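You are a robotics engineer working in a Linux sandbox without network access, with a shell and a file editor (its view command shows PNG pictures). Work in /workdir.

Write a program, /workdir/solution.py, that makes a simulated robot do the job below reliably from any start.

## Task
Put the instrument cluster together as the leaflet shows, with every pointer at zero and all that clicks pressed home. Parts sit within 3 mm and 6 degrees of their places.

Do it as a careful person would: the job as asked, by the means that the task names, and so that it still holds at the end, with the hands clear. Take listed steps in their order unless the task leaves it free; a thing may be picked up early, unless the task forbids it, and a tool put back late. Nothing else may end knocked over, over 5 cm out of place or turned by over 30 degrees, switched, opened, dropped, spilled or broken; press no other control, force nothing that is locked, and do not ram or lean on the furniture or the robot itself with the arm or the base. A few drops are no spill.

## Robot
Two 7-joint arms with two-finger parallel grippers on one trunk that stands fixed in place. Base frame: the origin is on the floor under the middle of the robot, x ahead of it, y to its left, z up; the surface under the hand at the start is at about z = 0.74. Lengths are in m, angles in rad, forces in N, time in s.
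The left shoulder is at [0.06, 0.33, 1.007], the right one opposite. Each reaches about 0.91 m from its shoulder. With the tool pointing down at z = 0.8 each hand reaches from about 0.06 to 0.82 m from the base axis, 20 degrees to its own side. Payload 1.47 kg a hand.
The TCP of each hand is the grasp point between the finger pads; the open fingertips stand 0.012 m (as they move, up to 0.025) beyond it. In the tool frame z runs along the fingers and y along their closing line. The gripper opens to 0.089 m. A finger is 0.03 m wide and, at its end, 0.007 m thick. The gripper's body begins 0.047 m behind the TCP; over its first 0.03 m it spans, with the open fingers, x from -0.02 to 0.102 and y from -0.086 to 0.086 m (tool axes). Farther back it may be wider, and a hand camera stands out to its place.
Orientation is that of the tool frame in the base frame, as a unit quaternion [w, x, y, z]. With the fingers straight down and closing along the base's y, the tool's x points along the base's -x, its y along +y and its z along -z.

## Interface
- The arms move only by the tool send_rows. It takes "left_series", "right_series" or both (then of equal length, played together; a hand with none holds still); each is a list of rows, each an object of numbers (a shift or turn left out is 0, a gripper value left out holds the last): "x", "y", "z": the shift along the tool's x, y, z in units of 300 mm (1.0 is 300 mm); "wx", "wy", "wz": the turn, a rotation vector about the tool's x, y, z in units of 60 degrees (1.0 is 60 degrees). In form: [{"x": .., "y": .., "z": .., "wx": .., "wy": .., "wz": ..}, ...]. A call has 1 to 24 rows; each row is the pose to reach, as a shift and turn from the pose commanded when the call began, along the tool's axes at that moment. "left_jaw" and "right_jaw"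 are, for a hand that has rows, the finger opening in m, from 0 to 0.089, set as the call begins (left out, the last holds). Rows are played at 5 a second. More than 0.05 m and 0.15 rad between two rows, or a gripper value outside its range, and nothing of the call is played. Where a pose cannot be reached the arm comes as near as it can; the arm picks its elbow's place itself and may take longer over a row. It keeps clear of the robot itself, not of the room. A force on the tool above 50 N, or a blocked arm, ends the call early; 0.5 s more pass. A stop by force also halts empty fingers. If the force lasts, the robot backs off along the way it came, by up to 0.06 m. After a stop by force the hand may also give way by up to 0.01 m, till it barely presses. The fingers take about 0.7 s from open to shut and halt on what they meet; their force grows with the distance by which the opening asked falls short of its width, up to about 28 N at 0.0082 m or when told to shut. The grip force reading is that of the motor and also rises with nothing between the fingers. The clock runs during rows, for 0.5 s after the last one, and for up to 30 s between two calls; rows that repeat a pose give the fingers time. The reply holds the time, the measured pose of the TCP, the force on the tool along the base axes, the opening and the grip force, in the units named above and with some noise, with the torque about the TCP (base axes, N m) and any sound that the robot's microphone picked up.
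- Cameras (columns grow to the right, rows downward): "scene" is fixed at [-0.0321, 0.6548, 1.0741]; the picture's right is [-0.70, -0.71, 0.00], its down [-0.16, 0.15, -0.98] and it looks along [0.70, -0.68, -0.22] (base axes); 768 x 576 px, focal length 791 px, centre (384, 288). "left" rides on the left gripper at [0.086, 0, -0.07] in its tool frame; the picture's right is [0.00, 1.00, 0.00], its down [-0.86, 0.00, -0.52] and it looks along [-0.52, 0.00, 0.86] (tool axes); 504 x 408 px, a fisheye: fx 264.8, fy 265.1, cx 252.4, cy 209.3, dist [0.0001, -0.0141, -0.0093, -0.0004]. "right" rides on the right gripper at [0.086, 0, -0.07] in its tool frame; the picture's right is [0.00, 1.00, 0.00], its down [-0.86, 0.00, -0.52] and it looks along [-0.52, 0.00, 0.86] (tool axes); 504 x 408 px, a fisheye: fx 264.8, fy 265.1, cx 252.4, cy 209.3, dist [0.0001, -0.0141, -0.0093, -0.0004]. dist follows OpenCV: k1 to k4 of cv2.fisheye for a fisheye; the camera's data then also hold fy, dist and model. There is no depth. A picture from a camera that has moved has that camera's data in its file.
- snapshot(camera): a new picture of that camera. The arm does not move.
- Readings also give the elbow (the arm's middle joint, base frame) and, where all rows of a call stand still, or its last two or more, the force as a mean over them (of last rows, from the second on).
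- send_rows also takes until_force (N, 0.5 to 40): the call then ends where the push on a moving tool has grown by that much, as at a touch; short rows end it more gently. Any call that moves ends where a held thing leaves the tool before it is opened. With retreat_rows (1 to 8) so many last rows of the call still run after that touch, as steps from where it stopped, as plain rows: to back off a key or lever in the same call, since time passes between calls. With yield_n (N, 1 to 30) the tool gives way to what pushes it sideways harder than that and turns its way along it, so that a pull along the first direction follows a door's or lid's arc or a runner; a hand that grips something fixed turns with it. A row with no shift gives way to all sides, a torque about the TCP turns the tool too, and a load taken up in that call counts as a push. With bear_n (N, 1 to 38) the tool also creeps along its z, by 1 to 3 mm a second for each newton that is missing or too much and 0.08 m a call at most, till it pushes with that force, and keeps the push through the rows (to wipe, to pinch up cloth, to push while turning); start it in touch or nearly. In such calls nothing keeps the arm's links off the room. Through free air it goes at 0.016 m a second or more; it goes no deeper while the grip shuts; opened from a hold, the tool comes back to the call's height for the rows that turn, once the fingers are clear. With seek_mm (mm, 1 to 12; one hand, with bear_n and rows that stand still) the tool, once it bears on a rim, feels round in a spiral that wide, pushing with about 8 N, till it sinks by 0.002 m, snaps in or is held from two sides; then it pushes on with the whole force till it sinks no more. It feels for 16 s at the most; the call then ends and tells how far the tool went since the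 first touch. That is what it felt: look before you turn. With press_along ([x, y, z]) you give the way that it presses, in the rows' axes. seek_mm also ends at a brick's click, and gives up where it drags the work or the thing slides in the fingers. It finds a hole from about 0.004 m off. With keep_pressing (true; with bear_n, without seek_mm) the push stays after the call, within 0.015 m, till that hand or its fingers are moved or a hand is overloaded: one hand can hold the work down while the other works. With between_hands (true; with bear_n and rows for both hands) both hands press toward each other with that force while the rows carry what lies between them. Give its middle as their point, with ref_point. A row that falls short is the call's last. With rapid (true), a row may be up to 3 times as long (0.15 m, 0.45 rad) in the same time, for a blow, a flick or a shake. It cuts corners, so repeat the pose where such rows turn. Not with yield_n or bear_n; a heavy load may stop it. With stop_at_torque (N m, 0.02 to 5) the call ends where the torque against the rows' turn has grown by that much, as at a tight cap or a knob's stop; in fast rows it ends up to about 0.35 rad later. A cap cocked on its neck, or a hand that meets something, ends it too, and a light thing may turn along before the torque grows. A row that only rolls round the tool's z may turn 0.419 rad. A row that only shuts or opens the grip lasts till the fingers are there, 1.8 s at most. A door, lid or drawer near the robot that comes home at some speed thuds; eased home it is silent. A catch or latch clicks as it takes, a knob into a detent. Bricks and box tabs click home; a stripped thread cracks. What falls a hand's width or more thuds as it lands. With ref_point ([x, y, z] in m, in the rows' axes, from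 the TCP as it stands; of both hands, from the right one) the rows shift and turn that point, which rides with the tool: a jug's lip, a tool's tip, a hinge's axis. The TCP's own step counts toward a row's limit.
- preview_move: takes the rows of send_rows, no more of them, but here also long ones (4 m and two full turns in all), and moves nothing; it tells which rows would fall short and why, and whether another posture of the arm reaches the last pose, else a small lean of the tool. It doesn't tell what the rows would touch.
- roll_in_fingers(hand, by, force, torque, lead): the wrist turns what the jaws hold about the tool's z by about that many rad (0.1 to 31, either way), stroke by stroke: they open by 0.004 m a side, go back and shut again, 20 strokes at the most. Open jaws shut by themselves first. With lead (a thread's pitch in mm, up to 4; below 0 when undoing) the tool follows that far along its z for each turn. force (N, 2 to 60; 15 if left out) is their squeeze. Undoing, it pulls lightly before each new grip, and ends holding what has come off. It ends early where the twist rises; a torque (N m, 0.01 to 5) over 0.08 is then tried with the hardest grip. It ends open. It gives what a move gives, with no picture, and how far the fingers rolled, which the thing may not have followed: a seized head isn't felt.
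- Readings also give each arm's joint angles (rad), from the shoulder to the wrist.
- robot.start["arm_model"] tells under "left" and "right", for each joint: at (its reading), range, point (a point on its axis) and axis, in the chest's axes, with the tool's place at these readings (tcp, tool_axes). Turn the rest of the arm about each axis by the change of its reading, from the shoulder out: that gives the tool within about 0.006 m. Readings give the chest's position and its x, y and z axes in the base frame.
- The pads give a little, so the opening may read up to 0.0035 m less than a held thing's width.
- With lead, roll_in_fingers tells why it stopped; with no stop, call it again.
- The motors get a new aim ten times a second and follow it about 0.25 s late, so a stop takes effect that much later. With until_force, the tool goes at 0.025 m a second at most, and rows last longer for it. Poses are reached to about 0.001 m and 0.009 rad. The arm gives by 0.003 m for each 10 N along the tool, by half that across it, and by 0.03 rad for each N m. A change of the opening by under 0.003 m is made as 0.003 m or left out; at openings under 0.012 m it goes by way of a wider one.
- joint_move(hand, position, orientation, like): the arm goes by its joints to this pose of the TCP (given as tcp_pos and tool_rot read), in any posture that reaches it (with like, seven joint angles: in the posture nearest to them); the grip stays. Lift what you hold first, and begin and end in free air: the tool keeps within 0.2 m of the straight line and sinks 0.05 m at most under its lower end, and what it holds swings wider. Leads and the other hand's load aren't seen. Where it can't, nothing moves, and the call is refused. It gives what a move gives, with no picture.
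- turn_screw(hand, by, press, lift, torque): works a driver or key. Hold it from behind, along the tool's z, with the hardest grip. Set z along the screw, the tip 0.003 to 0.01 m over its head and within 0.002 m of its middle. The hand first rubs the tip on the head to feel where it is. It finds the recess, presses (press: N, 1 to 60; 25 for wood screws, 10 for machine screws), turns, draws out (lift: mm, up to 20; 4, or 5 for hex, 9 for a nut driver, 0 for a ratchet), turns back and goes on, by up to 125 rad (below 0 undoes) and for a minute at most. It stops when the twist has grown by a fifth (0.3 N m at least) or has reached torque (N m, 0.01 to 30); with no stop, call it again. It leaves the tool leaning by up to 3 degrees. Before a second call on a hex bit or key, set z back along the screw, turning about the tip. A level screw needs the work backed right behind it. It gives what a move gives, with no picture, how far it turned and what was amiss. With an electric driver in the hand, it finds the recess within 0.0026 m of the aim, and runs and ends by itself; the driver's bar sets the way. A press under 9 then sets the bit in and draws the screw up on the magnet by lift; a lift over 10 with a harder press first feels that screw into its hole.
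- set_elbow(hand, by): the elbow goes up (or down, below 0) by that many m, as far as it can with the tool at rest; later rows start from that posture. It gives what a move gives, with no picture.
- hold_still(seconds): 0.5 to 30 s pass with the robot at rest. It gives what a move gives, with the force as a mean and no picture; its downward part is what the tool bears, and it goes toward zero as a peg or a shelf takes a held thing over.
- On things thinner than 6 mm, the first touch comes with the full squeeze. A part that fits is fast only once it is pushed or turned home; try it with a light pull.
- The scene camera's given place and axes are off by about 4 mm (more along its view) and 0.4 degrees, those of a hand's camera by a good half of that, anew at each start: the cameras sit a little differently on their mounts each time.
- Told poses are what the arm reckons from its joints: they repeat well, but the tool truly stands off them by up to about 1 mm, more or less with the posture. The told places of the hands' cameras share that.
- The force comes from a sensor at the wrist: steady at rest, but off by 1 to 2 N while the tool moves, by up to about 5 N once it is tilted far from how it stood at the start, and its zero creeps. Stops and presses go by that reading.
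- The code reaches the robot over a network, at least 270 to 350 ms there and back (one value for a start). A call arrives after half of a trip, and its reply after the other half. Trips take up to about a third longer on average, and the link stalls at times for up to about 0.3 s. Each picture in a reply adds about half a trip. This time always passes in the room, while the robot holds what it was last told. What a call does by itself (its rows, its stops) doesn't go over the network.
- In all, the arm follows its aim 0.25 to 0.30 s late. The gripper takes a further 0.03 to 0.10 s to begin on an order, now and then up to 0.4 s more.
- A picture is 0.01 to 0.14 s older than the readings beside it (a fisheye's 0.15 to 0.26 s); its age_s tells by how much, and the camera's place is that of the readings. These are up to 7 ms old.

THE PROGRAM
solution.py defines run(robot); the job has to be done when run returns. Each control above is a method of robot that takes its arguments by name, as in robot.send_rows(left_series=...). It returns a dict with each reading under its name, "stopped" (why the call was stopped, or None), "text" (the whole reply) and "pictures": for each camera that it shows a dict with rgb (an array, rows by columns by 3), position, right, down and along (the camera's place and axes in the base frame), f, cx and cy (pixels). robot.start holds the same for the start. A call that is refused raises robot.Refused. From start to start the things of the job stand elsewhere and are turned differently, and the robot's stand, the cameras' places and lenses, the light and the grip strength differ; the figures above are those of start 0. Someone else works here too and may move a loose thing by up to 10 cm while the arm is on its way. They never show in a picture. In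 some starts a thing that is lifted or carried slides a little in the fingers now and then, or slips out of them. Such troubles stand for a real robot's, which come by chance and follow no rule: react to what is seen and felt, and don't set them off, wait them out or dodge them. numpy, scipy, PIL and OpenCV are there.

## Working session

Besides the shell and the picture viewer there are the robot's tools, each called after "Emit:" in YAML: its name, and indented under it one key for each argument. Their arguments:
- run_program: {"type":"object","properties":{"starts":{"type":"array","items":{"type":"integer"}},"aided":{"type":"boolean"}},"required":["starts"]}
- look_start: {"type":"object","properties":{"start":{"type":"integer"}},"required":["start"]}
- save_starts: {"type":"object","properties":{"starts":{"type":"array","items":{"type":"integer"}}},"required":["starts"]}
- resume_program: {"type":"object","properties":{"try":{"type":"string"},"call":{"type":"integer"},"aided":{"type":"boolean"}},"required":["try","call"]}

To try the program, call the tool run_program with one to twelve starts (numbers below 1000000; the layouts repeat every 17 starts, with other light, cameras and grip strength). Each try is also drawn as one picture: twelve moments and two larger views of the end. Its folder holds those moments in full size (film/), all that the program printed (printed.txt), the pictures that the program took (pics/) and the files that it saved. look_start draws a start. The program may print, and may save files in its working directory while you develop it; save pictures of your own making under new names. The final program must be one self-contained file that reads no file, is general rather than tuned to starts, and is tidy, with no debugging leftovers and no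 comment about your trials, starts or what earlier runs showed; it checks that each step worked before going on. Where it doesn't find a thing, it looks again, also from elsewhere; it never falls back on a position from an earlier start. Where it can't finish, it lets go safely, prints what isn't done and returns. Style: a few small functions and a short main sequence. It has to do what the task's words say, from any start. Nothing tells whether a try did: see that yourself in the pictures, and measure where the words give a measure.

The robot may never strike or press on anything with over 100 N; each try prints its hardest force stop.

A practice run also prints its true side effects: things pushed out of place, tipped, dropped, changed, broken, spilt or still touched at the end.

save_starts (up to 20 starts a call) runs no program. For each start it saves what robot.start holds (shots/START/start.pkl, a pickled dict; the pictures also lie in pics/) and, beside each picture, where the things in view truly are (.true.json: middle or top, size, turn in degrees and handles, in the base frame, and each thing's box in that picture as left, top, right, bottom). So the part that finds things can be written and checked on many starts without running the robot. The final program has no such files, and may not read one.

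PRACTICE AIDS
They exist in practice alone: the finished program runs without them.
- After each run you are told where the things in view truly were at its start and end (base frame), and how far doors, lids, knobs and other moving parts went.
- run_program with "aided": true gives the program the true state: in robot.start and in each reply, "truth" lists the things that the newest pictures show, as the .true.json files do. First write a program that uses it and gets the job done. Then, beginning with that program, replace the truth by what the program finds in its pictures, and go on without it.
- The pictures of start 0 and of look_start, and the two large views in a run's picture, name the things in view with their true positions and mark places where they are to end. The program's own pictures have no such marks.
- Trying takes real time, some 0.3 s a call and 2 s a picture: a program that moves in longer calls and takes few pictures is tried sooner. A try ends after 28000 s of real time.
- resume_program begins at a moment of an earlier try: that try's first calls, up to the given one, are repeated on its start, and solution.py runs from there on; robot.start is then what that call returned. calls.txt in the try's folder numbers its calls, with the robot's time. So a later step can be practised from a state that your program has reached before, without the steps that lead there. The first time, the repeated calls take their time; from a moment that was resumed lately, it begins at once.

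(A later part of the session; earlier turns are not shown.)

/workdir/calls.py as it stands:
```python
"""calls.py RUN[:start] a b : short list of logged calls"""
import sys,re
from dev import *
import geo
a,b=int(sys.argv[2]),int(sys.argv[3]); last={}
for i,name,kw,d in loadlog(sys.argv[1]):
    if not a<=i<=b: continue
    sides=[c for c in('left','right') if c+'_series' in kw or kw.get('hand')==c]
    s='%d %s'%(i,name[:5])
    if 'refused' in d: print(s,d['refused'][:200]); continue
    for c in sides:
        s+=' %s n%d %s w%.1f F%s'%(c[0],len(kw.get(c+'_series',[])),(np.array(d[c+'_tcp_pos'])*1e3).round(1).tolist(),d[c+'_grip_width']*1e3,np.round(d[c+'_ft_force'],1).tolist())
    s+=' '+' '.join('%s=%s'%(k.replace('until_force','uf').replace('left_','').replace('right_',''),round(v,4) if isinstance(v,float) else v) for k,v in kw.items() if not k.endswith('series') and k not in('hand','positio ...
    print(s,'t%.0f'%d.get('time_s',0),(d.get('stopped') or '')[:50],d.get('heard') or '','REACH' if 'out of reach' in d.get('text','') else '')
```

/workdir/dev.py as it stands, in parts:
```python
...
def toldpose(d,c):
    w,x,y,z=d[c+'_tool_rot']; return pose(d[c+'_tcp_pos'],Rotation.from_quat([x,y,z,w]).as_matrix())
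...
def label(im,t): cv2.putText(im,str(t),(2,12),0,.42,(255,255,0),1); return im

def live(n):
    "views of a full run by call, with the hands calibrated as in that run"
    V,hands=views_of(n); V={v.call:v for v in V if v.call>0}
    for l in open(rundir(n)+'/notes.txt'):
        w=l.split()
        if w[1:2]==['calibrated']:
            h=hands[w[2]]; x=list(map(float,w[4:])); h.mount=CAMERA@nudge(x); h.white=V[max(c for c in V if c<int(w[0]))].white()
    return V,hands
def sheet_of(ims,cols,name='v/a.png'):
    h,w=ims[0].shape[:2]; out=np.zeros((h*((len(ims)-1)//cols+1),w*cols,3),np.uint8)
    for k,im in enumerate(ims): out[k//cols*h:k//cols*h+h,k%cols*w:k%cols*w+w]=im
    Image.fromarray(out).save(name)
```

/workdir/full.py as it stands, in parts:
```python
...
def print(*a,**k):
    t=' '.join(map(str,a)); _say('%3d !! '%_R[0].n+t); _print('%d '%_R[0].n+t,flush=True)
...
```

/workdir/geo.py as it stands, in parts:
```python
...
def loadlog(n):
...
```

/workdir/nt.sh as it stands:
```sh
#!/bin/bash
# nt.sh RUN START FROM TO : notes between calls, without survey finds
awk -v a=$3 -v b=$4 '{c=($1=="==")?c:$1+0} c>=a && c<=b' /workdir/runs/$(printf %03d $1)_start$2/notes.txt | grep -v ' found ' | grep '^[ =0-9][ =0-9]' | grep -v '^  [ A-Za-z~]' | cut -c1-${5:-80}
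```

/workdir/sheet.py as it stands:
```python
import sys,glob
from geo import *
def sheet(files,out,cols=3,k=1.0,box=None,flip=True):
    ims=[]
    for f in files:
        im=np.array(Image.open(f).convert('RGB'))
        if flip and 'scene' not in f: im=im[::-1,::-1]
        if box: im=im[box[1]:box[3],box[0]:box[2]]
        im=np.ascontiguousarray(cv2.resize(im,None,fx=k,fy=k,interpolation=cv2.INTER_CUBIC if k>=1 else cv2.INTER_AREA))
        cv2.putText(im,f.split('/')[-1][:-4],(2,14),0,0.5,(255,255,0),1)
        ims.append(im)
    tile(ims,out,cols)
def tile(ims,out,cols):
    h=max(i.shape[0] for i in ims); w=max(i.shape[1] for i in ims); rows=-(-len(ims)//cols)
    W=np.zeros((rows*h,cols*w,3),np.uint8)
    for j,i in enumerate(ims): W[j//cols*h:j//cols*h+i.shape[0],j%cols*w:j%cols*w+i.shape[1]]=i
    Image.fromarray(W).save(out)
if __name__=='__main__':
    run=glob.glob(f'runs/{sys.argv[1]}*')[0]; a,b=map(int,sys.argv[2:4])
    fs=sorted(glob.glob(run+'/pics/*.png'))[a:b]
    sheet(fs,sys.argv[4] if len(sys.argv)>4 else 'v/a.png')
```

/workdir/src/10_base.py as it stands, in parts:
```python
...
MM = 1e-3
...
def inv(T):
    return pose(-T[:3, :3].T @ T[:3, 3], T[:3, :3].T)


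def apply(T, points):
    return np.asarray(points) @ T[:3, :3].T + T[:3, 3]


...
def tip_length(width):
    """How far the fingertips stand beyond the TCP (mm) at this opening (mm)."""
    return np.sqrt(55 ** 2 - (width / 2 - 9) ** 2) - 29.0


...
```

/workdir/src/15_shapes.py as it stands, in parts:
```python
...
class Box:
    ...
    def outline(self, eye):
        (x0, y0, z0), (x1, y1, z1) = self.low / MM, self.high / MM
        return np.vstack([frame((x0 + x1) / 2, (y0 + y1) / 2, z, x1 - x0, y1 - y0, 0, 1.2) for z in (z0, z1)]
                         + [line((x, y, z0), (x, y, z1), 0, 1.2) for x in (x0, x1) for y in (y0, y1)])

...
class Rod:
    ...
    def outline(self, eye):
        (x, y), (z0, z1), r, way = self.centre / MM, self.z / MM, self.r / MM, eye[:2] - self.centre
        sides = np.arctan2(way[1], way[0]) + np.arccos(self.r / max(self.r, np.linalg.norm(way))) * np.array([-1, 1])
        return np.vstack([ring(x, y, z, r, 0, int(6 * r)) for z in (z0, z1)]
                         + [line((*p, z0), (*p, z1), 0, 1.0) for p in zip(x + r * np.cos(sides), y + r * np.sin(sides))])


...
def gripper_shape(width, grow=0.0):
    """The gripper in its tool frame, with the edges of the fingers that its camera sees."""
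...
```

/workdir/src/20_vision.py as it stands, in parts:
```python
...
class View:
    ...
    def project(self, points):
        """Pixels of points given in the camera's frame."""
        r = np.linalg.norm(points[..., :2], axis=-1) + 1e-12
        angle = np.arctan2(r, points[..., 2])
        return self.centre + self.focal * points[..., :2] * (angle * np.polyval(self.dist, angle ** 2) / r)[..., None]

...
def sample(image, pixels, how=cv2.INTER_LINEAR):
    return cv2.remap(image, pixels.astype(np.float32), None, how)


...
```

```bash
cd /workdir && ./nt.sh 28 13 330 420; ls runs/028_start13 | head; ls runs/028_start13/film | head -20
```

```text
331 over  1.50 -0.3 0.5 1.5 0.1 -0.1 0.1
333 pressed lamp 1.00 -0.3 0 0.2 0 0 0.2
== lamp (call 335, cpu 127)
335 plan left 5.58 480.4 312.4 775.5 110.2 180
335 plan left 5.58 480.4 312.4 775.5 110.2 180
344 inspect lamp 0.74 473.4 327.7 754.8 -163.1 90
344 plan left 3.83 478.8 311.3 775.7 107.7 180
346 still lamp 0.76 -0.3 0 0.1 0 0 0
355 rows left 0.00 478.7 315.4 875.4 107.5 179.7
364 hand-over lamp 0.67 1 0.9 0.1 0 0 0
373 plan None inf 474.8 -108.4 787.7 180 180
373 !! lamp: there is no way in for the lamp
== lamp (call 383, cpu 130)
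411 plan left 1.25 501.6 133.2 779.7 -44.8 179.9
411 plan left 1.25 501.6 133.2 779.7 -89.8 179.9
417 inspect lamp 0.71 500.4 134.8 749.2 0.2 0.1
417 plan left 1.25 499.8 134.8 780.2 -89.8 179.9
419 still lamp 0.56 0.8 -2 -0.1 0 0 0
calls.txt
film
film.png
log.pkl
lp
notes.txt
pics
printed.txt
solution.py
00_0s.png
01_34s.png
02_59s.png
03_122s.png
04_155s.png
05_215s.png
06_267s.png
07_368s.png
08_455s.png
09_622s.png
10_728s.png
11_820s.png
```

```bash
cd /workdir && cat > t49.py <<'E'
from dev import *
V,hands=live('28:13'); L={i:d for i,n,k,d in loadlog('28:13')}
ims=[]
for c in [c for c in V if 358<=c<=364]:
    v=V[c]; d=max((i for i in L if i<c and 'left_tcp_pos' in L[i]))
    T=toldpose(L[d],'left'); g=gripper_shape(L[d]['left_grip_width']*1e3)
    im=cv2.resize(np.clip(255*(v.rgb/255)**.6,0,255).astype(np.uint8),None,fx=2,fy=2,interpolation=cv2.INTER_CUBIC)
    for s in g.solids[2:]:
        for u in v.project(apply(inv(v.camera)@T,s.outline(None)[:,:3])): cv2.circle(im,(int(u[0]*2+1),int(u[1]*2+1)),0,(255,0,0),-1)
    ims.append(im[::-1,::-1].copy())
sheet_of(ims,2)
E
python3 t49.py
```

```text
(no output)
```

View /workdir/v/a.png

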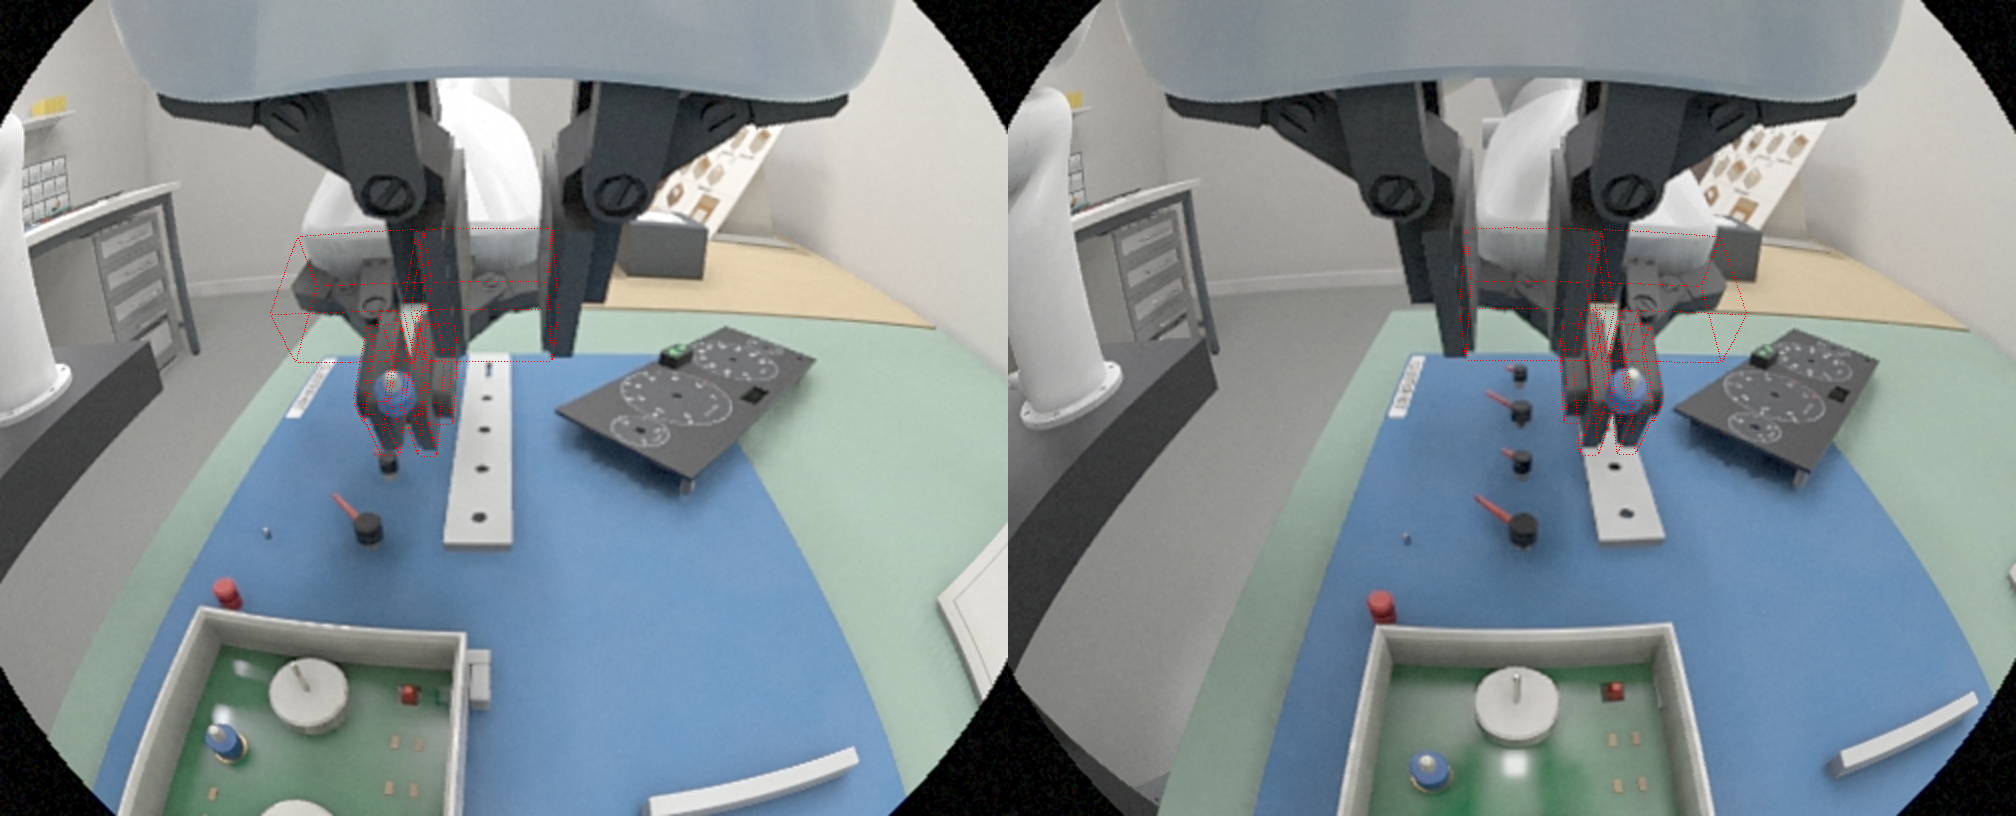

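```bash
cd /workdir && cat > t50.py <<'E'
from dev import *
V,hands=live('28:13'); c=[c for c in V if 358<=c<=364][0]; v=V[c]; t=tip_length(v.width); h=v.width/2; print(h,t)
ims=[]
for x in (15,8):
    ys=np.arange(-60,60,.15); zs=np.arange(-80,10,.15)
    P=np.stack(np.broadcast_arrays(x,ys[None],t+zs[:,None]),-1)*MM
    im=np.clip(255*(np.maximum(sample(v.rgb,v.project(apply(inv(v.hand.mount),P)),cv2.INTER_CUBIC),0)/255)**.5,0,255).astype(np.uint8)
    for y in range(0,50,10):
        for s in(-1,1): k=int((s*(h+y)+60)/.15); im[::4,k:k+1]=(255,0,0)
    for z in range(-70,10,10): im[int((z+80)/.15),::4]=(255,255,0)
    ims.append(im)
sheet_of(ims,2)
E
python3 t50.py
```

```text
8.4 25.996727175351076
```

View /workdir/v/a.png

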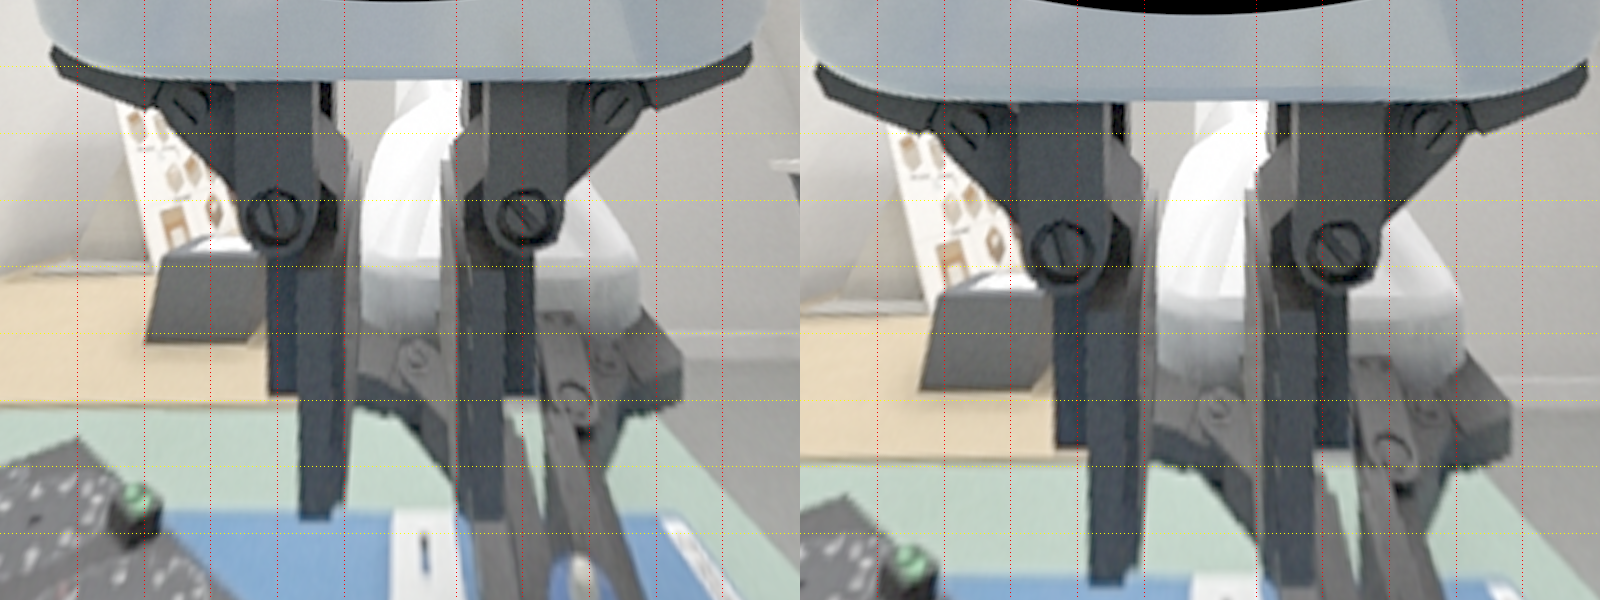

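```bash
cd /workdir && echo "--- 4"; ./nt.sh 28 4 120 200; python3 calls.py 28:4 170 192 | cut -c1-200; echo "--- 12"; ./nt.sh 28 12 560 625
```

```text
--- 4
120 in hand display 0.29 0.4 0 0.2 0 0 0
120 remeasure circuit board 0.97 0 0.8 0.1 0 0 0
123 touch display -0.97 525.1 24.5 796.1 180 179.8
126 over  4.60 0.6 0.5 4.6 -0.1 -0.1 0
129 over  4.40 -0.2 0.5 4.4 -0.1 -0.2 0
132 over  4.60 0 0.3 4.6 0.2 0.1 0
135 over  4.80 0.2 0.5 4.8 0.2 0.1 0
138 over  5.00 -0.2 -0.8 5 -0.3 0.1 0
141 over  5.30 0 -0.2 5.3 0.2 0.1 0
144 over  5.40 0.7 -0.6 5.4 -0.3 0.1 0
147 over  5.20 -1.2 -0.1 5.2 0.2 0.1 0
150 over  4.80 -0.7 -0.2 4.8 -0.3 -0.5 0
153 over  5.10 -0.3 -0.4 5.1 0.2 0.1 0
156 over  5.00 0.9 -0.4 5 -0.2 0.1 0
159 over  4.90 0.7 0.5 4.9 0.3 -0.5 0
162 over  5.10 -0.8 0.8 5.1 0.3 0.1 0
165 over  5.00 0.3 -0.4 5 -0.2 0.1 0
168 over  4.70 0.3 1.4 4.7 0.2 0.1 0
171 over  4.90 -0.6 0.3 4.9 -0.3 -0.5 0
174 over  5.00 0 -1 5 0.2 0.1 0
177 over  4.90 1.4 0.1 4.9 -0.2 0 0
180 over  4.80 -1.1 -0.5 4.8 0.2 0.1 -0.4
183 over  4.80 0 1.2 4.8 0 -0.1 -0.2
186 over  4.80 0.9 -0.1 4.8 0 -0.1 -0.2
189 over  4.80 0.5 -0.9 4.8 0 -0.1 0.3
191 !! display: the display slipped
== display (call 201, cpu 111)
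170 send_ r n2 [525.3, 21.9, 798.3] w36.0 F[-0.4, 0.0, 0.1] uf=4 t304   
171 send_ r n6 [524.8, 21.7, 796.5] w36.0 F[0.0, -0.2, 0.8] uf=2.0 t306 stopped in row 3 (right hand): the force on the to  
172 send_ r n2 [523.0, 20.6, 800.8] w36.0 F[0.1, 0.0, 0.1] uf=4 t307   
173 send_ r n2 [523.0, 20.6, 798.4] w36.0 F[-0.1, 0.1, 0.3] uf=4 t308   
174 send_ r n6 [523.2, 20.8, 796.6] w36.0 F[0.3, -0.1, 0.5] uf=2.0 t310 stopped in row 3 (right hand): the force on the to  
175 send_ r n2 [524.2, 19.6, 800.6] w36.0 F[-0.1, -0.3, 0.2] uf=4 t311   
176 send_ r n2 [524.4, 19.6, 798.6] w36.0 F[-0.1, 0.0, 0.4] uf=4 t312   
177 send_ r n7 [524.6, 19.4, 796.5] w36.0 F[0.2, 0.0, 0.5] uf=2.0 t314 stopped in row 3 (right hand): the force on the to  
178 send_ r n3 [523.4, 21.7, 801.1] w36.0 F[-0.2, -0.4, 0.0] uf=4 t316   
179 send_ r n3 [523.7, 21.7, 798.0] w36.0 F[-0.2, 0.0, 0.0] uf=4 t317   
180 send_ r n6 [523.7, 21.8, 796.4] w36.0 F[0.0, -0.1, 0.3] uf=2.0 t318 stopped in row 3 (right hand): the force on the to  
181 send_ r n2 [525.2, 21.0, 801.2] w36.0 F[0.2, -0.6, 0.1] uf=4 t320   
182 send_ r n3 [525.3, 20.8, 797.6] w36.0 F[0.0, -0.2, 0.2] uf=4 t321   
183 send_ r n6 [525.5, 20.9, 796.4] w36.0 F[0.2, 0.0, 0.2] uf=2.0 t323 stopped in row 3 (right hand): the force on the to  
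184 send_ r n2 [524.1, 20.7, 800.6] w36.0 F[0.1, -0.2, 0.1] uf=4 t324   
185 send_ r n2 [524.0, 19.8, 798.5] w36.0 F[-0.1, -0.1, 0.2] uf=4 t325   
186 send_ r n6 [524.2, 20.0, 796.4] w36.0 F[-0.2, -0.4, 0.3] uf=2.0 t327 stopped in row 3 (right hand): the force on the to  
187 send_ r n2 [523.4, 20.1, 800.9] w36.0 F[0.0, -0.1, -0.1] uf=4 t328   
188 send_ r n3 [522.9, 20.4, 798.3] w36.0 F[0.2, -0.2, 0.2] uf=4 t329   
189 send_ r n6 [523.4, 20.4, 796.4] w36.0 F[0.2, -0.2, 0.4] uf=2.0 t331 stopped in row 3 (right hand): the force on the to  
190 send_ r n2 [523.0, 22.0, 800.9] w36.0 F[-0.2, -0.2, 0.1] uf=4 t332   
191 send_ r n3 [522.7, 21.0, 797.7] w35.6 F[-0.2, -0.1, 0.0] uf=4 t334   
192 send_ l n2 [393.9, 500.0, 944.5] w44.0 F[-1.2, -0.9, 1.0]  t335   
--- 12
562 over  9.10 -0.2 -0.5 9.1 0 0.1 0.3
565 over  9.40 0.2 0.1 9.4 0 0 -0.2
568 over  9.20 0 0.5 9.2 0 0 0.3
571 over  9.30 0.8 0.4 9.3 0 0 -0.2
574 over  9.00 0 -0.6 9 0 0 -0.2
577 over  9.40 0.1 -0.6 9.4 0 0 0.3
580 over  9.20 -1.2 -0.2 9.2 0 0 -0.2
583 over  9.60 0.4 -0.5 9.6 0 0 0.3
586 over  9.40 -0.6 0.4 9.4 0 0 -0.2
589 over  9.20 -0.3 1.1 9.2 0 -0.1 0.3
592 over  9.20 0.7 -0.5 9.2 0 -0.1 -0.2
595 over  9.30 -0.1 1.1 9.3 0 -0.1 -0.2
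598 over  9.30 0 0.1 9.3 0 -0.1 0.3
601 over  9.30 0.5 1.1 9.3 0.1 0.3 -0.2
604 over  9.10 0.9 0.4 9.1 0 -0.3 -0.2
607 over  9.20 -0.7 0.9 9.2 0.1 0.4 0.3
610 over  9.00 1.8 -0.6 9 0 -0.1 -0.2
613 over  9.20 0.4 -1.6 9.2 0 -0.1 0.3
616 over  8.80 1 0.1 8.8 0 -0.1 0.3
619 over  9.40 -1 -0.1 9.4 0 -0.1 -0.2
619 !! pointer: the short pointer did not go in
== pointer (call 629, cpu 134)
```

```bash
cd /workdir && echo "--- 23"; ./nt.sh 28 23 140 200;  ./nt.sh 28 23 535 640; grep -h "pressed" runs/028_start*/notes.txt | awk '{print $3,$4}' | sort | uniq -c
```

```text
--- 23
140 pressed display 1.00 -0.6 0.7 0.6 -0.2 0.2 0.1
== lamp (call 142, cpu 107)
142 plan left 2.98 351.7 285.5 774.7 -88.2 180
142 plan left 2.98 351.7 285.5 774.7 -88.2 180
151 inspect lamp 0.75 351.4 267.3 752 8.9 90
151 plan left 2.98 348.5 284.4 774.8 -80.1 180
153 still lamp 0.05 -0.6 0 0.3 0 -0.5 0
157 inspect lamp 0.04 351.7 268.1 753 7.2 90
157 !! lamp: the lamp is no longer there
== lamp (call 161, cpu 112)
187 plan left 2.98 294 161.1 775 19.8 180
187 plan left 2.98 294 161.1 775 19.8 180
193 inspect lamp 0.79 309.6 166.3 752 108.8 90
193 plan left 2.98 293.3 160.4 774.8 18.9 180
195 still lamp 0.75 0 0 0.2 0 -0.1 0
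536 plan left 1.25 582.9 293.9 790.5 131.9 177.8
542 remeasure housing 0.91 0 -0.3 0.2 0 0 -0.2
542 plan left 1.25 582.9 293.9 790.5 131.9 177.8
548 inspect dial plate 0.92 606.3 265.6 762.1 42 2.5
548 plan left 1.25 583.3 292.9 790.3 131.9 177.5
550 still dial plate 0.88 0.1 0.6 0 -0.1 0 -0.1
557 in hand dial plate 0.88 -0.1 0.1 0.3 0.2 -0.3 0
560 in hand dial plate 0.90 0 0 0 0 0 0
562 in hand dial plate 0.92 0 0.1 0 0 -0.1 0
565 over  0.75 -0.4 0.3 0.8 0 0.1 -0.1
573 lies dial plate 0.85 -0.1 0.4 0 -1.5 0.2 -0.1
573 !! dial plate: the dial plate does not lie right
== dial plate (call 577, cpu 314)
603 plan left 2.93 433.2 -78.6 802.8 -0.2 179.3
607 remeasure housing 0.94 0 -0.2 0 0 0 0
607 plan left 2.93 433.2 -78.6 802.8 -0.2 179.3
611 inspect dial plate 0.86 402.3 -78.7 775.3 -90.2 0.2
611 plan left 1.25 438.4 -78.9 803 179.8 179.8
615 still dial plate 0.89 0.5 0.6 0.3 0 0 0.1
622 in hand dial plate 0.90 0.1 0.1 0.1 0.2 0 -0.2
624 in hand dial plate 0.87 0 0 0 0 0 0
626 in hand dial plate 0.86 0 0 0 0 0 0
629 over  -0.48 1 0.4 -0.4 -0.1 -0.1 -0.1
637 lies dial plate 0.77 1.1 -0.3 -0.3 -0.3 0.2 -0.1
== pointer (call 637, cpu 342)
637 plan left 1.25 403 229 782.8 -45.2 180
     12 display 1.00
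      6 lamp 0.00
     43 lamp 1.00
```

```bash
cd /workdir && ./nt.sh 28 4 86 121; python3 calls.py 28:4 96 123 | cut -c1-130; ./nt.sh 28 12 520 562;  python3 calls.py 28:12 530 550 | cut -c1-130
```

```text
 89 inspect display 0.74 468.3 389.4 757.1 120.2 88.6
 89 plan left 2.20 460.6 382.9 776.9 30 174.4
 91 still display 0.53 -0.8 -0.1 1.8 0.1 -2.5 0
 98 rows left 0.00 461.7 383.5 874.4 27.5 174.3
106 hand-over display 0.43 0.7 -1.1 -3 -6.6 -1.9 4.5
115 plan right 2.46 523.9 20.9 792.4 -179.9 180
116 rows right 0.00 580.2 177.9 876.9 -84.7 156.5
120 in hand display 0.29 0.4 0 0.2 0 0 0
120 remeasure circuit board 0.97 0 0.8 0.1 0 0 0
96 send_ l n3 [463.3, 383.6, 797.1] w34.8 F[0.0, 0.3, -0.4]  t185   
97 send_ l n2 [461.7, 383.5, 874.4] w34.8 F[-0.1, -0.1, -0.7]  t187   
98 joint it found no way there; nothing moved
99 send_ l n20 [583.9, 207.8, 875.7] w34.8 F[1.4, -0.7, 2.0]  t192   
100 send_ l n3 [582.3, 207.7, 849.2] w34.8 F[1.4, -0.6, 1.9]  t193   
101 send_ r n1 [393.0, -500.1, 944.8] w41.2 F[-0.2, -0.8, 0.0] jaw=0.041 t195   
102 joint r n0 [617.0, 152.8, 914.2] w41.2 F[-0.3, -0.8, 0.3]  t199   
103 send_ r n2 [617.7, 152.7, 914.1] w41.2 F[-0.5, -0.4, 0.4]  t200   
104 snaps camera=right t0   
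105 send_ r n5 [546.6, 151.9, 914.0] w41.2 F[-0.4, -0.5, 0.6] jaw=0.041 t202   
106 snaps camera=right t0   
107 send_ r n3 [581.0, 168.5, 898.3] w41.2 F[-0.7, -0.3, 0.8]  t205   
108 send_ r n4 [581.0, 174.0, 885.7] w41.2 F[-0.4, -0.5, 0.6] uf=4 t206   
109 send_ r n2 [581.0, 174.9, 882.8] w41.2 F[-0.5, -0.5, 0.6] uf=4 t208   
110 send_ r n5 [581.8, 177.4, 876.9] w41.6 F[-1.4, -1.7, 2.7] uf=3 t209   
111 send_ r n2 [580.2, 177.9, 876.9] w38.8 F[-3.6, -2.6, 3.6] jaw=0.0 t216   
112 send_ l n2 [584.4, 209.4, 848.7] w42.8 F[9.0, 2.1, -2.1] jaw=0.0438 t217   
113 send_ l n6 [582.5, 260.0, 878.9] w44.0 F[1.1, -0.5, 2.6]  t219   
114 joint l n0 [392.6, 499.8, 944.8] w44.0 F[-1.1, -0.7, 1.6]  t222   
115 send_ l n2 [394.0, 500.0, 944.5] w44.0 F[-0.6, -0.9, 1.3]  t223   
116 joint it found no way there; nothing moved
117 send_ r n24 [545.2, 77.1, 875.3] w36.0 F[-0.4, -0.3, 0.5]  t230   
118 send_ r n14 [523.9, 21.1, 874.9] w36.0 F[-0.3, -0.1, 0.2]  t233   
119 send_ r n3 [524.0, 21.0, 832.1] w36.0 F[0.1, 0.2, 0.2]  t235   
120 snaps camera=right t0   
121 send_ r n8 [525.3, 24.5, 801.6] w36.0 F[0.1, -0.1, 0.3] uf=4 t238   
122 send_ r n3 [525.5, 24.5, 798.2] w36.0 F[0.0, -0.3, 0.2] uf=4 t239   
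123 send_ r n5 [525.1, 24.5, 796.1] w36.0 F[-0.1, -0.3, 0.6] uf=1.5 t241 stopped in row 3 (right hand): the force on the to  
522 top  0.93 450.8 125 812.9 -44.6 180
528 needle short pointer 0.59 -0.1 0.5 0 0 0 -0.6
== pointer (call 528, cpu 132)
528 plan left 1.25 453.4 382.3 782.9 -46.4 180
534 inspect short pointer 0.82 453.1 382.4 762.7 134.5 0
534 plan left 1.25 453.2 382.6 782.7 -44.2 180
536 still short pointer 0.84 -1.6 0.3 -0.1 0 0 -1.1
545 in hand short pointer 0.48 0.1 -0.3 0 0 0 1.9
545 remeasure dial plate 0.45 1.9 1.1 1.4 0 0 0
545 spindle  0.00 0 0 4.5 0 0 0
548 touch short pointer 4.30 448.2 -90.9 809.1 -43.1 179.9
550 over  9.30 -0.3 0.2 9.3 0 0.1 0.3
553 over  9.10 -0.6 -0.6 9.1 0 0.1 0.3
556 over  9.30 -0.5 -0.6 9.3 0 0.1 -0.2
559 over  9.30 0 -0.3 9.3 0 0.1 -0.2
562 over  9.10 -0.2 -0.5 9.1 0 0.1 0.3
530 joint l n0 [434.8, 459.9, 875.2] w60.0 F[0.6, -0.4, -0.5]  t944   
531 send_ l n2 [433.2, 461.2, 854.7] w60.0 F[0.4, -0.2, -0.4]  t946   
532 snaps camera=left t0   
533 send_ l n5 [376.5, 405.5, 854.9] w60.0 F[0.2, -0.2, -0.4] jaw=0.06 t948   
534 snaps camera=left t0   
535 send_ l n7 [453.3, 382.3, 810.8] w18.0 F[0.4, -0.1, -0.2] jaw=0.018 t952   
536 snaps camera=left t0   
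537 send_ l n4 [454.1, 381.5, 800.2] w18.0 F[0.3, -0.3, -0.3] uf=4 t954   
538 send_ l n3 [454.5, 380.7, 796.4] w18.0 F[0.4, -0.4, -0.4] uf=4 t956   
539 send_ l n8 [454.2, 381.5, 782.7] w18.0 F[0.4, -0.2, -0.4] uf=4 t958   
540 send_ l n2 [454.1, 381.4, 782.8] w11.6 F[0.2, -0.2, 0.2] jaw=0.0 t960   
541 send_ l n3 [453.8, 381.7, 802.6] w11.6 F[0.8, -0.2, -0.5]  t962   
542 send_ l n2 [454.0, 381.9, 875.3] w11.6 F[0.3, -0.4, -0.4]  t963   
543 joint l n0 [450.2, -85.7, 874.9] w11.6 F[0.4, 0.1, -0.6]  t965   
544 send_ l n3 [450.4, -84.7, 842.1] w11.6 F[0.5, 0.0, -0.3]  t967   
545 snaps camera=left t0   
546 send_ l n6 [448.4, -89.7, 819.1] w11.6 F[0.4, 0.1, -0.3] uf=4 t969   
547 send_ l n2 [448.8, -90.1, 816.9] w11.6 F[0.3, -0.1, -0.5] uf=4 t971   
548 send_ l n5 [448.2, -90.9, 809.1] w11.6 F[0.6, -0.1, 0.1] uf=1.5 t973 stopped in row 5 (left hand): the force on the too  
549 send_ l n3 [447.9, -84.5, 813.2] w11.6 F[0.2, -0.1, -0.2] uf=4 t974   
550 send_ l n2 [448.2, -84.8, 812.9] w11.6 F[0.2, 0.2, -0.2] uf=4 t976 stopped in row 2 (left hand): the force on the too  
```

```bash
cd /workdir && cat > t51.py <<'E'
from dev import *
def pics(run,calls,crop=None):
    V,hands=live(run)
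    return [label(cv2.resize(np.clip(255*(V[c].rgb/255)**.8,0,255).astype(np.uint8)[::-1,::-1],None,fx=1.3,fy=1.3,interpolation=cv2.INTER_CUBIC),'%s %d'%(run,c)) for c in calls]
if __name__=='__main__':
    ims=[]
    for a in sys.argv[1:]:
        r,c=a.split('/'); ims+=pics(r,list(map(int,c.split(','))))
    sheet_of(ims,min(3,len(ims)))
E
python3 t51.py 28:4/88,91,104,106,120 28:12/545
```

```text
Traceback (most recent call last):
  File "/workdir/t51.py", line 8, in <module>
    r,c=a.split('/'); ims+=pics(r,list(map(int,c.split(','))))
                           ~~~~^^^^^^^^^^^^^^^^^^^^^^^^^^^^^^^
  File "/workdir/t51.py", line 4, in pics
    return [label(cv2.resize(np.clip(255*(V[c].rgb/255)**.8,0,255).astype(np.uint8)[::-1,::-1],None,fx=1.3,fy=1.3,interpolation=cv2.INTER_CUBIC),'%s %d'%(run,c)) for c in calls]
                                          ~^^^
KeyError: 88
```

```bash
cd /workdir && python3 t51.py 28:4/89,91,104,106,120 28:12/545
```

```text
(no output)
```

View /workdir/v/a.png

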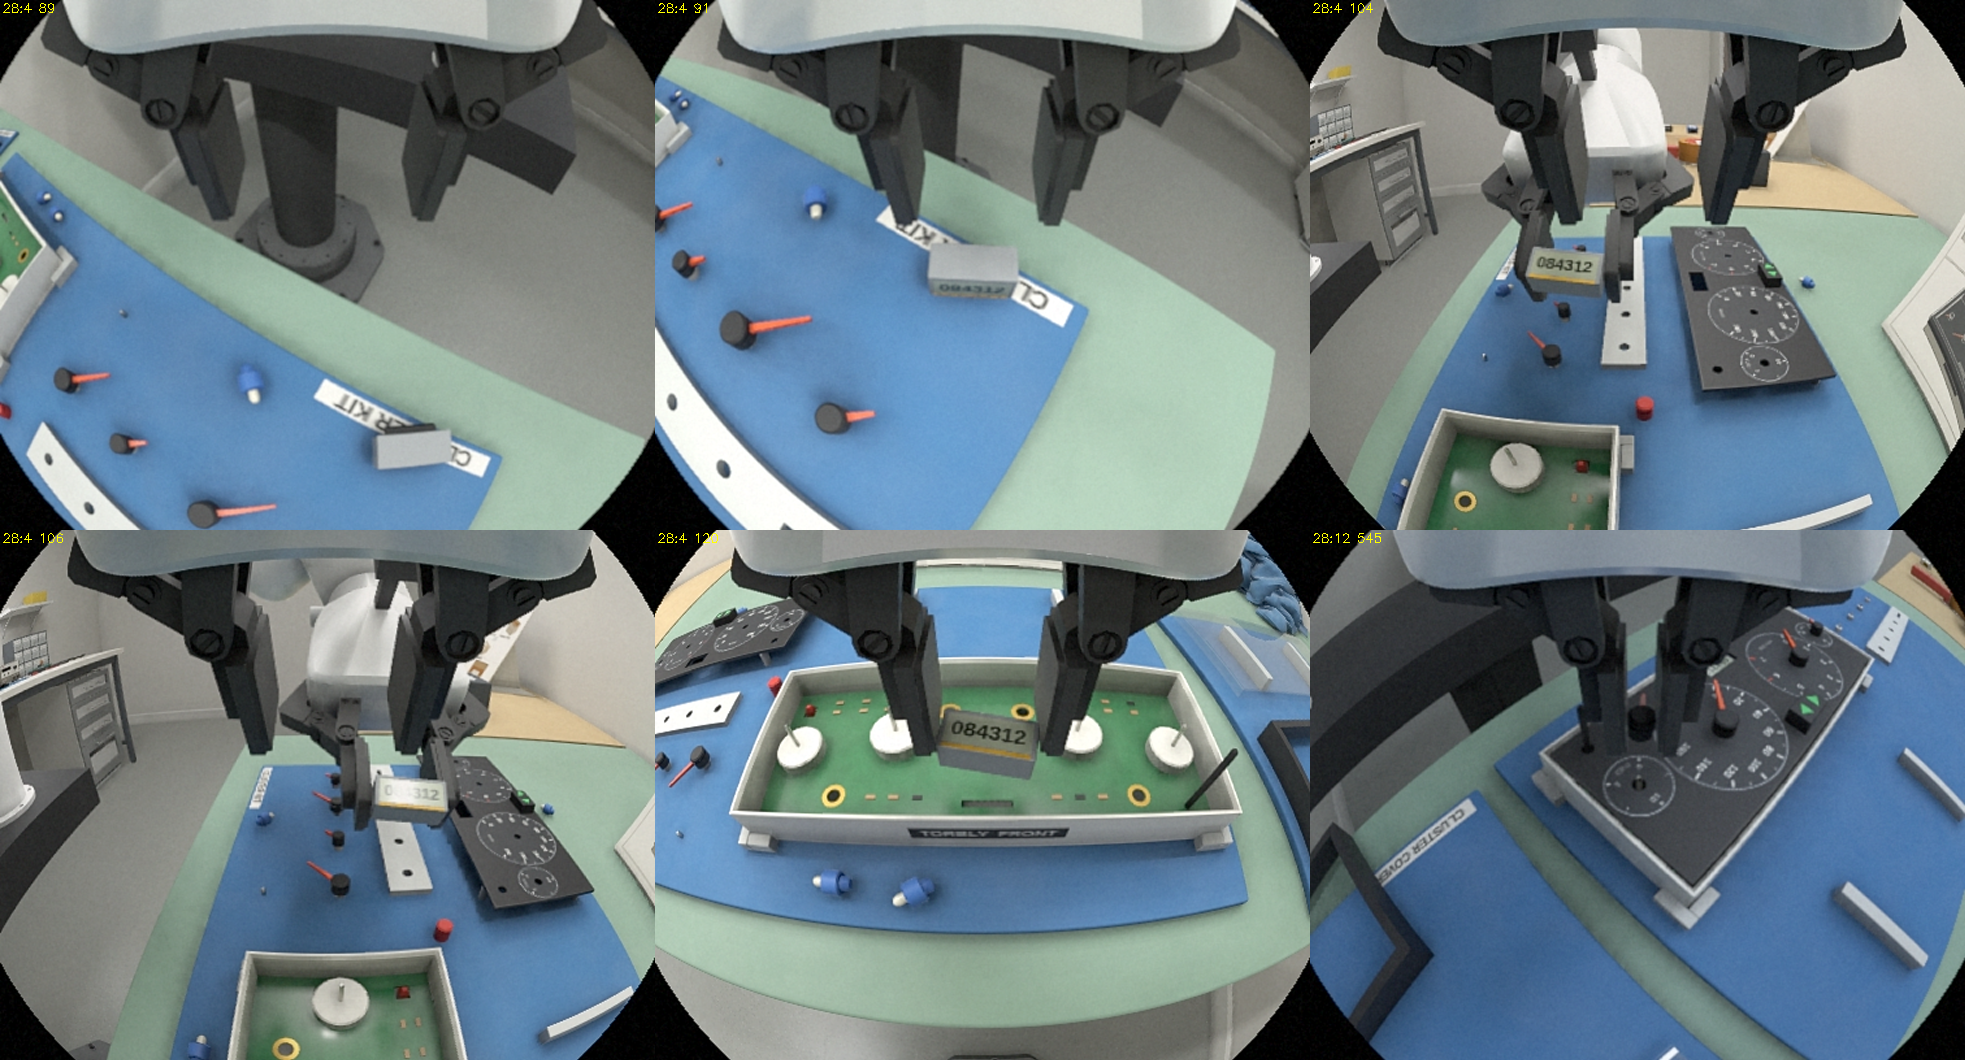

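```bash
cd /workdir && for s in 14 10 4 9 11 12 13 15 16 18 19 23; do echo "start $s: $(grep -A1 'inspect display' runs/028_start$s/notes.txt | cut -c5- | tr '\n' '|') $(grep 'hand-over display' runs/028_start$s/notes.txt | cut -c23-)"; done; for s in 10 4 12 15 16 18 23; do echo "start $s"; grep -A2 'remeasure dial' runs/028_start$s/notes.txt | grep -v '^--' | cut -c5- | awk '/remeasure/{printf "\n%s %s %s %s yaw %s | ",$4,$5,$6,$7,$10} /spindle/{printf "%s %s | ",$3,$4} /touch/{printf "%s",$(NF-5)}'; echo; done
```

```text
start 14: inspect display 0.69 623 392.2 756 85.4 89.3|plan left 2.20 613.3 393.4 775.2 -4.5 177.8| 0.77 -0.6 0.6 -0.2 0.1 -0.6 0.6
start 10: inspect display 0.60 604.5 449.5 753.2 -89.2 1.8|plan left 1.25 609.7 450.6 786 0.8 178.2| 
start 4: inspect display 0.74 468.3 389.4 757.1 120.2 88.6|plan left 2.20 460.6 382.9 776.9 30 174.4||inspect display 0.32 551.4 183.6 749.7 85.3 1.6|found display 0.83 559.8 182.7 754.8 85.5 88.8||inspect display 0.78 488.8 253.4 754.7 90.3 90.2|plan left 3.16 479.3 253.4 775.6 0.3 179.8| 0.43 0.7 -1.1 -3 -6.6 -1.9 4.5
0.84 0.4 0.6 -1.5 -0.3 0.2 0
start 9: inspect display 0.71 447.2 349 747.1 172.6 90|plan left 52.78 449.2 366.2 771.6 82.8 179.3||inspect display 0.75 494.6 82.4 754 -90.2 89.2|plan left 7.68 484.8 82.6 775.4 -0.2 179| 0.89 0 0.9 -2.5 0.8 0.2 0.3
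start 11: inspect display 0.67 408.6 420.5 754.5 -39.1 90.8|plan left 2.20 402.8 413.5 776.8 51 178.6| 0.76 -0.7 -0.7 -0.9 -0.1 0.8 0.4
start 12: inspect display 0.71 585.3 446.3 751.2 -1.1 93.2|plan left 52.71 587.7 465 773 -90.9 173.8||inspect display 0.74 451.8 187.6 754 179 90.2|plan left 2.20 452 197.2 775.9 -91.6 177.9| 0.80 1.4 0.2 -0.6 -0.3 -1 1.7
start 13: inspect display 0.69 426.8 388.6 756.4 -92.5 88.8|plan left 5.17 436.7 389.7 777.1 177.1 175.1| 0.87 -0.9 0.4 -1.7 -0.7 -2 -2.8
start 15: inspect display 0.63 419.3 440.3 754.2 145 89.7|plan left 2.20 413.6 432.6 776.8 53.7 178.8| 0.90 -0.6 -1.3 -2.8 0.6 0.4 -1.7
start 16: inspect display 0.74 486.9 379.3 754.3 -122.5 88.9|plan left 51.25 481.4 382.9 779.6 -32.6 178||inspect display 0.72 406.4 256.6 756 -134.6 90|plan left 4.74 399.7 263.2 776 -44.6 179.3| 0.86 0 -0.1 -1.6 -1.7 -0.1 0.6
start 18: inspect display 0.70 606.3 408.3 753.8 -104.8 89.8|plan left 5.35 615.3 405.6 776.2 165.1 179| 0.84 0.1 0.2 -1.8 0.6 -0.5 0.8
start 19: inspect display 0.67 509.1 382.3 754.8 128.7 89.1|plan left 3.85 516.8 388.5 776.1 -141.3 178.7| 0.88 -0.5 0.5 -2.3 -1.3 0.5 0.4
start 23: inspect display 0.76 398.6 311.7 755.4 -164 90.1|plan left 2.20 401.4 302.7 776 106 179.1| 0.81 0 -0.7 -1.6 0.4 -0.3 -0.5
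start 10

0.88 0.1 0.7 0.4 yaw -0.1 | 0 0 | 0.68
0.81 -0.9 -0.3 -0.1 yaw 0 | -0.1 0 | 0.82
0.90 0.2 0.4 0.3 yaw 0.1 | 0.1 -0.1 | -0.38
0.46 2.4 1 1.6 yaw -0.2 | 0 0.1 | 1.13
0.62 -1.3 -0.9 -0.7 yaw -0.2 | -1.60
start 4

0.82 0.2 0.4 -0.1 yaw 0 | 0 0 | 0.09
0.79 -0.1 0.3 0.1 yaw 0 | 0 0 | 0.19
0.76 -0.1 0.4 0 yaw -0.1 | 0 0 | -0.10
0.44 1.3 1.1 1.2 yaw -0.1 | 0 -0.1 | 0.90
0.48 -1.8 -1.6 -0.3 yaw -0.2 | -2.38
start 12

0.80 0.2 0.6 -0.3 yaw -0.1 | -0.1 -0.1 | 0.62
0.68 0.2 -0.2 0 yaw -0.1 | 0.1 0 | 0.08
0.87 -0.5 -0.5 0 yaw 0 | 0 0 | -0.33
0.45 1.9 1.1 1.4 yaw 0 | 0 0 | 4.30
0.53 0.1 1.2 1 yaw 0.6 | 0 0 | 1.38
0.54 -0.3 -2.5 -1 yaw 0.2 | -1.75
start 15

0.86 -0.2 0.7 0.5 yaw -0.1 | -0.1 -0.2 | -1.09
0.82 0.3 0.2 0.5 yaw -0.1 | -0.1 0 | 4.30
0.93 -0.9 0.4 -0.3 yaw 0.2 | 0 0 | -0.43
0.54 2.6 0.9 1.8 yaw -0.2 | 0 0 | 0.15
0.55 -1.8 -1.6 -1.5 yaw 0.2 | -2.52
start 16

0.85 -0.2 0.2 -0.8 yaw 0 | 0.1 0 | -0.65
0.73 0.6 0.4 0.5 yaw -0.1 | 0.1 0 | -0.10
0.81 0.5 0 0.3 yaw 0.2 | 0 0.1 | 0.08
0.53 0.7 0.7 0.8 yaw -0.2 | -0.1 -0.1 | -0.53
0.71 -1 -0.6 -1.1 yaw 0.2 | -2.58
start 18

0.73 0.2 0.6 -0.1 yaw -0.2 | 0 0 | -0.77
0.73 -0.6 -0.9 0.2 yaw 0 | 0 0 | 3.36
0.74 0.4 1.1 0.2 yaw 0.1 | -0.1 0 | -1.27
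0.47 1.6 1.2 1.2 yaw -0.3 | 0 0.1 | -0.06
0.38 -0.8 -0.8 -0.1 yaw -0.2 | -1.92
start 23

0.92 -0.6 0 -0.3 yaw 0 | 0.1 0 | 0.65
0.86 0.5 0.9 0.2 yaw 0 | 0.1 0.1 | -0.10
0.93 0.3 -0.6 -0.2 yaw 0.1 | 0 0 | -0.45
0.50 1.3 2.4 1.8 yaw -0.2 | 0.1 -0.1 | 1.28
0.65 -0.4 -1.2 -0.8 yaw 0.1 | -1.53
```

```bash
cd /workdir && cat > t52.py <<'E'
import sys,glob
for run in sys.argv[1:]:
  for f in sorted(glob.glob('runs/%03d_start*/notes.txt'%int(run))):
    out=[];cur=None
    for l in open(f):
        w=l.split()
        if not w: continue
        if w[0]=='==' : cur=[w[1][:4],None,0,None]; out.append(cur)
        elif len(w)>2 and w[1]=='touch': cur[1]=w[-6]
        elif len(w)>2 and w[1]=='over': cur[2]+=1; cur[3]=w[3:6]
    print(f.split('/')[1][4:],' | '.join('%s %s n%d %s'%(a,b,n,','.join(c)) for a,b,n,c in out if b and c and a in ('poin','butt','disp','lamp')))
E
python3 t52.py 28
```

```text
start10 disp -1.38 n1 0,0.1,1.2 | lamp 0.23 n1 0.3,0,1.4 | lamp 1.08 n1 -0.4,0,1.5 | lamp 1.33 n1 -0.3,0,1.3 | lamp -0.43 n1 0.1,0.3,1.9 | poin 0.68 n1 -0.6,-0.1,0.7 | poin 0.82 n1 -0.2,-0.2,0.9 | poin -0.38 n1 -0.1,-0.1,0.8 | poin 1.13 n1 0.1,0.1,2.6 | butt -1.60 n1 0.5,0.3,-0.9
start11 disp -0.44 n1 -0.3,-0.5,1.7 | lamp 1.07 n1 -0.3,0.8,1.5 | lamp 0.29 n1 -0.2,0.4,1.5 | lamp -0.18 n1 -0.3,0.2,1.5 | lamp -6.50 n1 0,0.2,-3.2
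start12 disp 0.93 n1 0.7,0,1.6 | lamp 0.40 n1 -0.4,0.4,1.4 | lamp 0.42 n1 0.6,0.2,1.3 | lamp 0.60 n1 0,0,1.4 | lamp 1.11 n1 0.4,0,1.4 | poin 0.62 n1 -0.1,0.4,3 | poin 0.08 n1 0,0.2,0.9 | poin -0.33 n1 -0.2,0.2,0.8 | poin 4.30 n24 -1,-0.1,9.4 | poin 1.38 n1 0.1,0.1,3.6 | butt -1.75 n2 -0.5,0.3,3.1
start13 disp 0.28 n1 -0.6,-0.3,1.5 | lamp -1.13 n1 0,-0.1,1.4 | lamp -0.15 n1 0.1,0.2,1.2 | lamp 0.55 n1 -0.3,0.5,1.5
start14 disp -0.31 n1 0.1,0,1.5 | lamp 0.89 n1 -0.2,0.1,1.5 | lamp 0.67 n1 -0.1,0.1,1.6 | lamp 0.12 n1 -0.4,0.3,1.1
start15 disp 0.38 n1 -0.3,-0.9,1.5 | lamp 0.07 n1 -0.3,0.2,1.4 | lamp -0.21 n1 -0.1,0,1.6 | lamp 0.59 n1 -0.2,0.1,1.3 | lamp -6.72 n1 0.2,0.3,-2.7 | lamp -0.64 n1 -0.1,0.2,1.4 | poin -1.09 n1 0.5,0.4,1 | poin 4.30 n1 0.1,-0.7,2.8 | poin -0.43 n1 0.1,-0.4,0.8 | poin 0.15 n1 -0.7,0.1,3.9 | butt -2.52 n1 0,0.1,-1.1
start16 disp -0.24 n1 0,0.7,1.6 | lamp 0.37 n1 0.3,0,1.4 | lamp 0.34 n1 -0.1,0.3,1.5 | lamp 0.90 n1 -0.4,0.3,1.3 | lamp -5.94 n1 -0.2,0.3,-1.4 | lamp -0.73 n1 0.1,0.4,1.4 | poin -0.65 n1 0.5,0.1,3.6 | poin -0.10 n1 -0.5,-0.1,0.9 | poin 0.08 n1 0.1,0.3,1 | poin -0.53 n1 -0.1,-0.1,3.2 | butt -2.58 n1 0.5,-0.5,2.1
start18 disp 0.73 n1 0.1,-0.2,1.3 | lamp -0.45 n2 -0.3,0.1,1.4 | lamp -0.30 n1 -0.2,0.3,1.2 | lamp 0.60 n1 -0.3,0.1,1.4 | lamp -0.00 n1 -0.1,0.1,1.7 | poin -0.77 n1 -0.1,-0.7,3.6 | poin 3.36 n1 0.2,0.5,1.4 | poin -1.27 n1 -0.3,-0.2,1.1 | poin -0.06 n1 0.2,0.1,3.3 | butt -1.92 n1 0,0.6,-1.6
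start19 disp -0.25 n1 0.1,0.1,1.4 | lamp 1.46 n1 -0.4,-0.2,1.1 | lamp 0.35 n1 -0.1,-0.5,1.7 | lamp 0.33 n2 0.4,0.7,1.3 | lamp -5.45 n1 -0.3,0.4,-0.8
start23 disp -0.53 n1 -1,0.5,1.5 | lamp 0.11 n1 0.1,0.2,1.6 | lamp -0.93 n1 0,0.3,1.5 | lamp 0.02 n1 0.1,0.3,1.6 | lamp -7.02 n1 0.3,0.2,-2.2 | lamp -0.54 n1 0.3,-0.5,1.1 | poin 0.65 n1 -0.4,-0.3,0.7 | poin -0.10 n1 -0.2,0,2.8 | poin -0.45 n1 0.2,-0.1,0.9 | poin 1.28 n1 -0.5,0.4,3.2 | butt -1.53 n1 0,0.9,3
start4 disp -0.97 n22 0.5,-0.9,4.8 | disp -0.10 n1 -0.2,0.1,1.5 | lamp 0.77 n1 0,0.5,1.4 | lamp 1.22 n1 0.1,-0.4,1.6 | lamp -0.05 n1 -0.2,0.4,1.3 | lamp 1.29 n1 -0.2,-0.2,1.3 | poin 0.09 n1 -0.2,-0.3,0.8 | poin 0.19 n1 0,0.1,0.9 | poin -0.10 n1 0.1,-0.2,2.9 | poin 0.90 n1 0.7,0.1,1 | butt -2.38 n1 0.3,0.7,-0.9
start9 disp 0.70 n1 -0.4,0,1.2 | lamp 0.13 n1 0,0.3,1.5 | lamp -0.04 n1 -0.1,0.3,1.4 | lamp 1.97 n1 -0.2,0.4,1.4 | lamp -6.31 n1 0.1,0.2,-1.7
```

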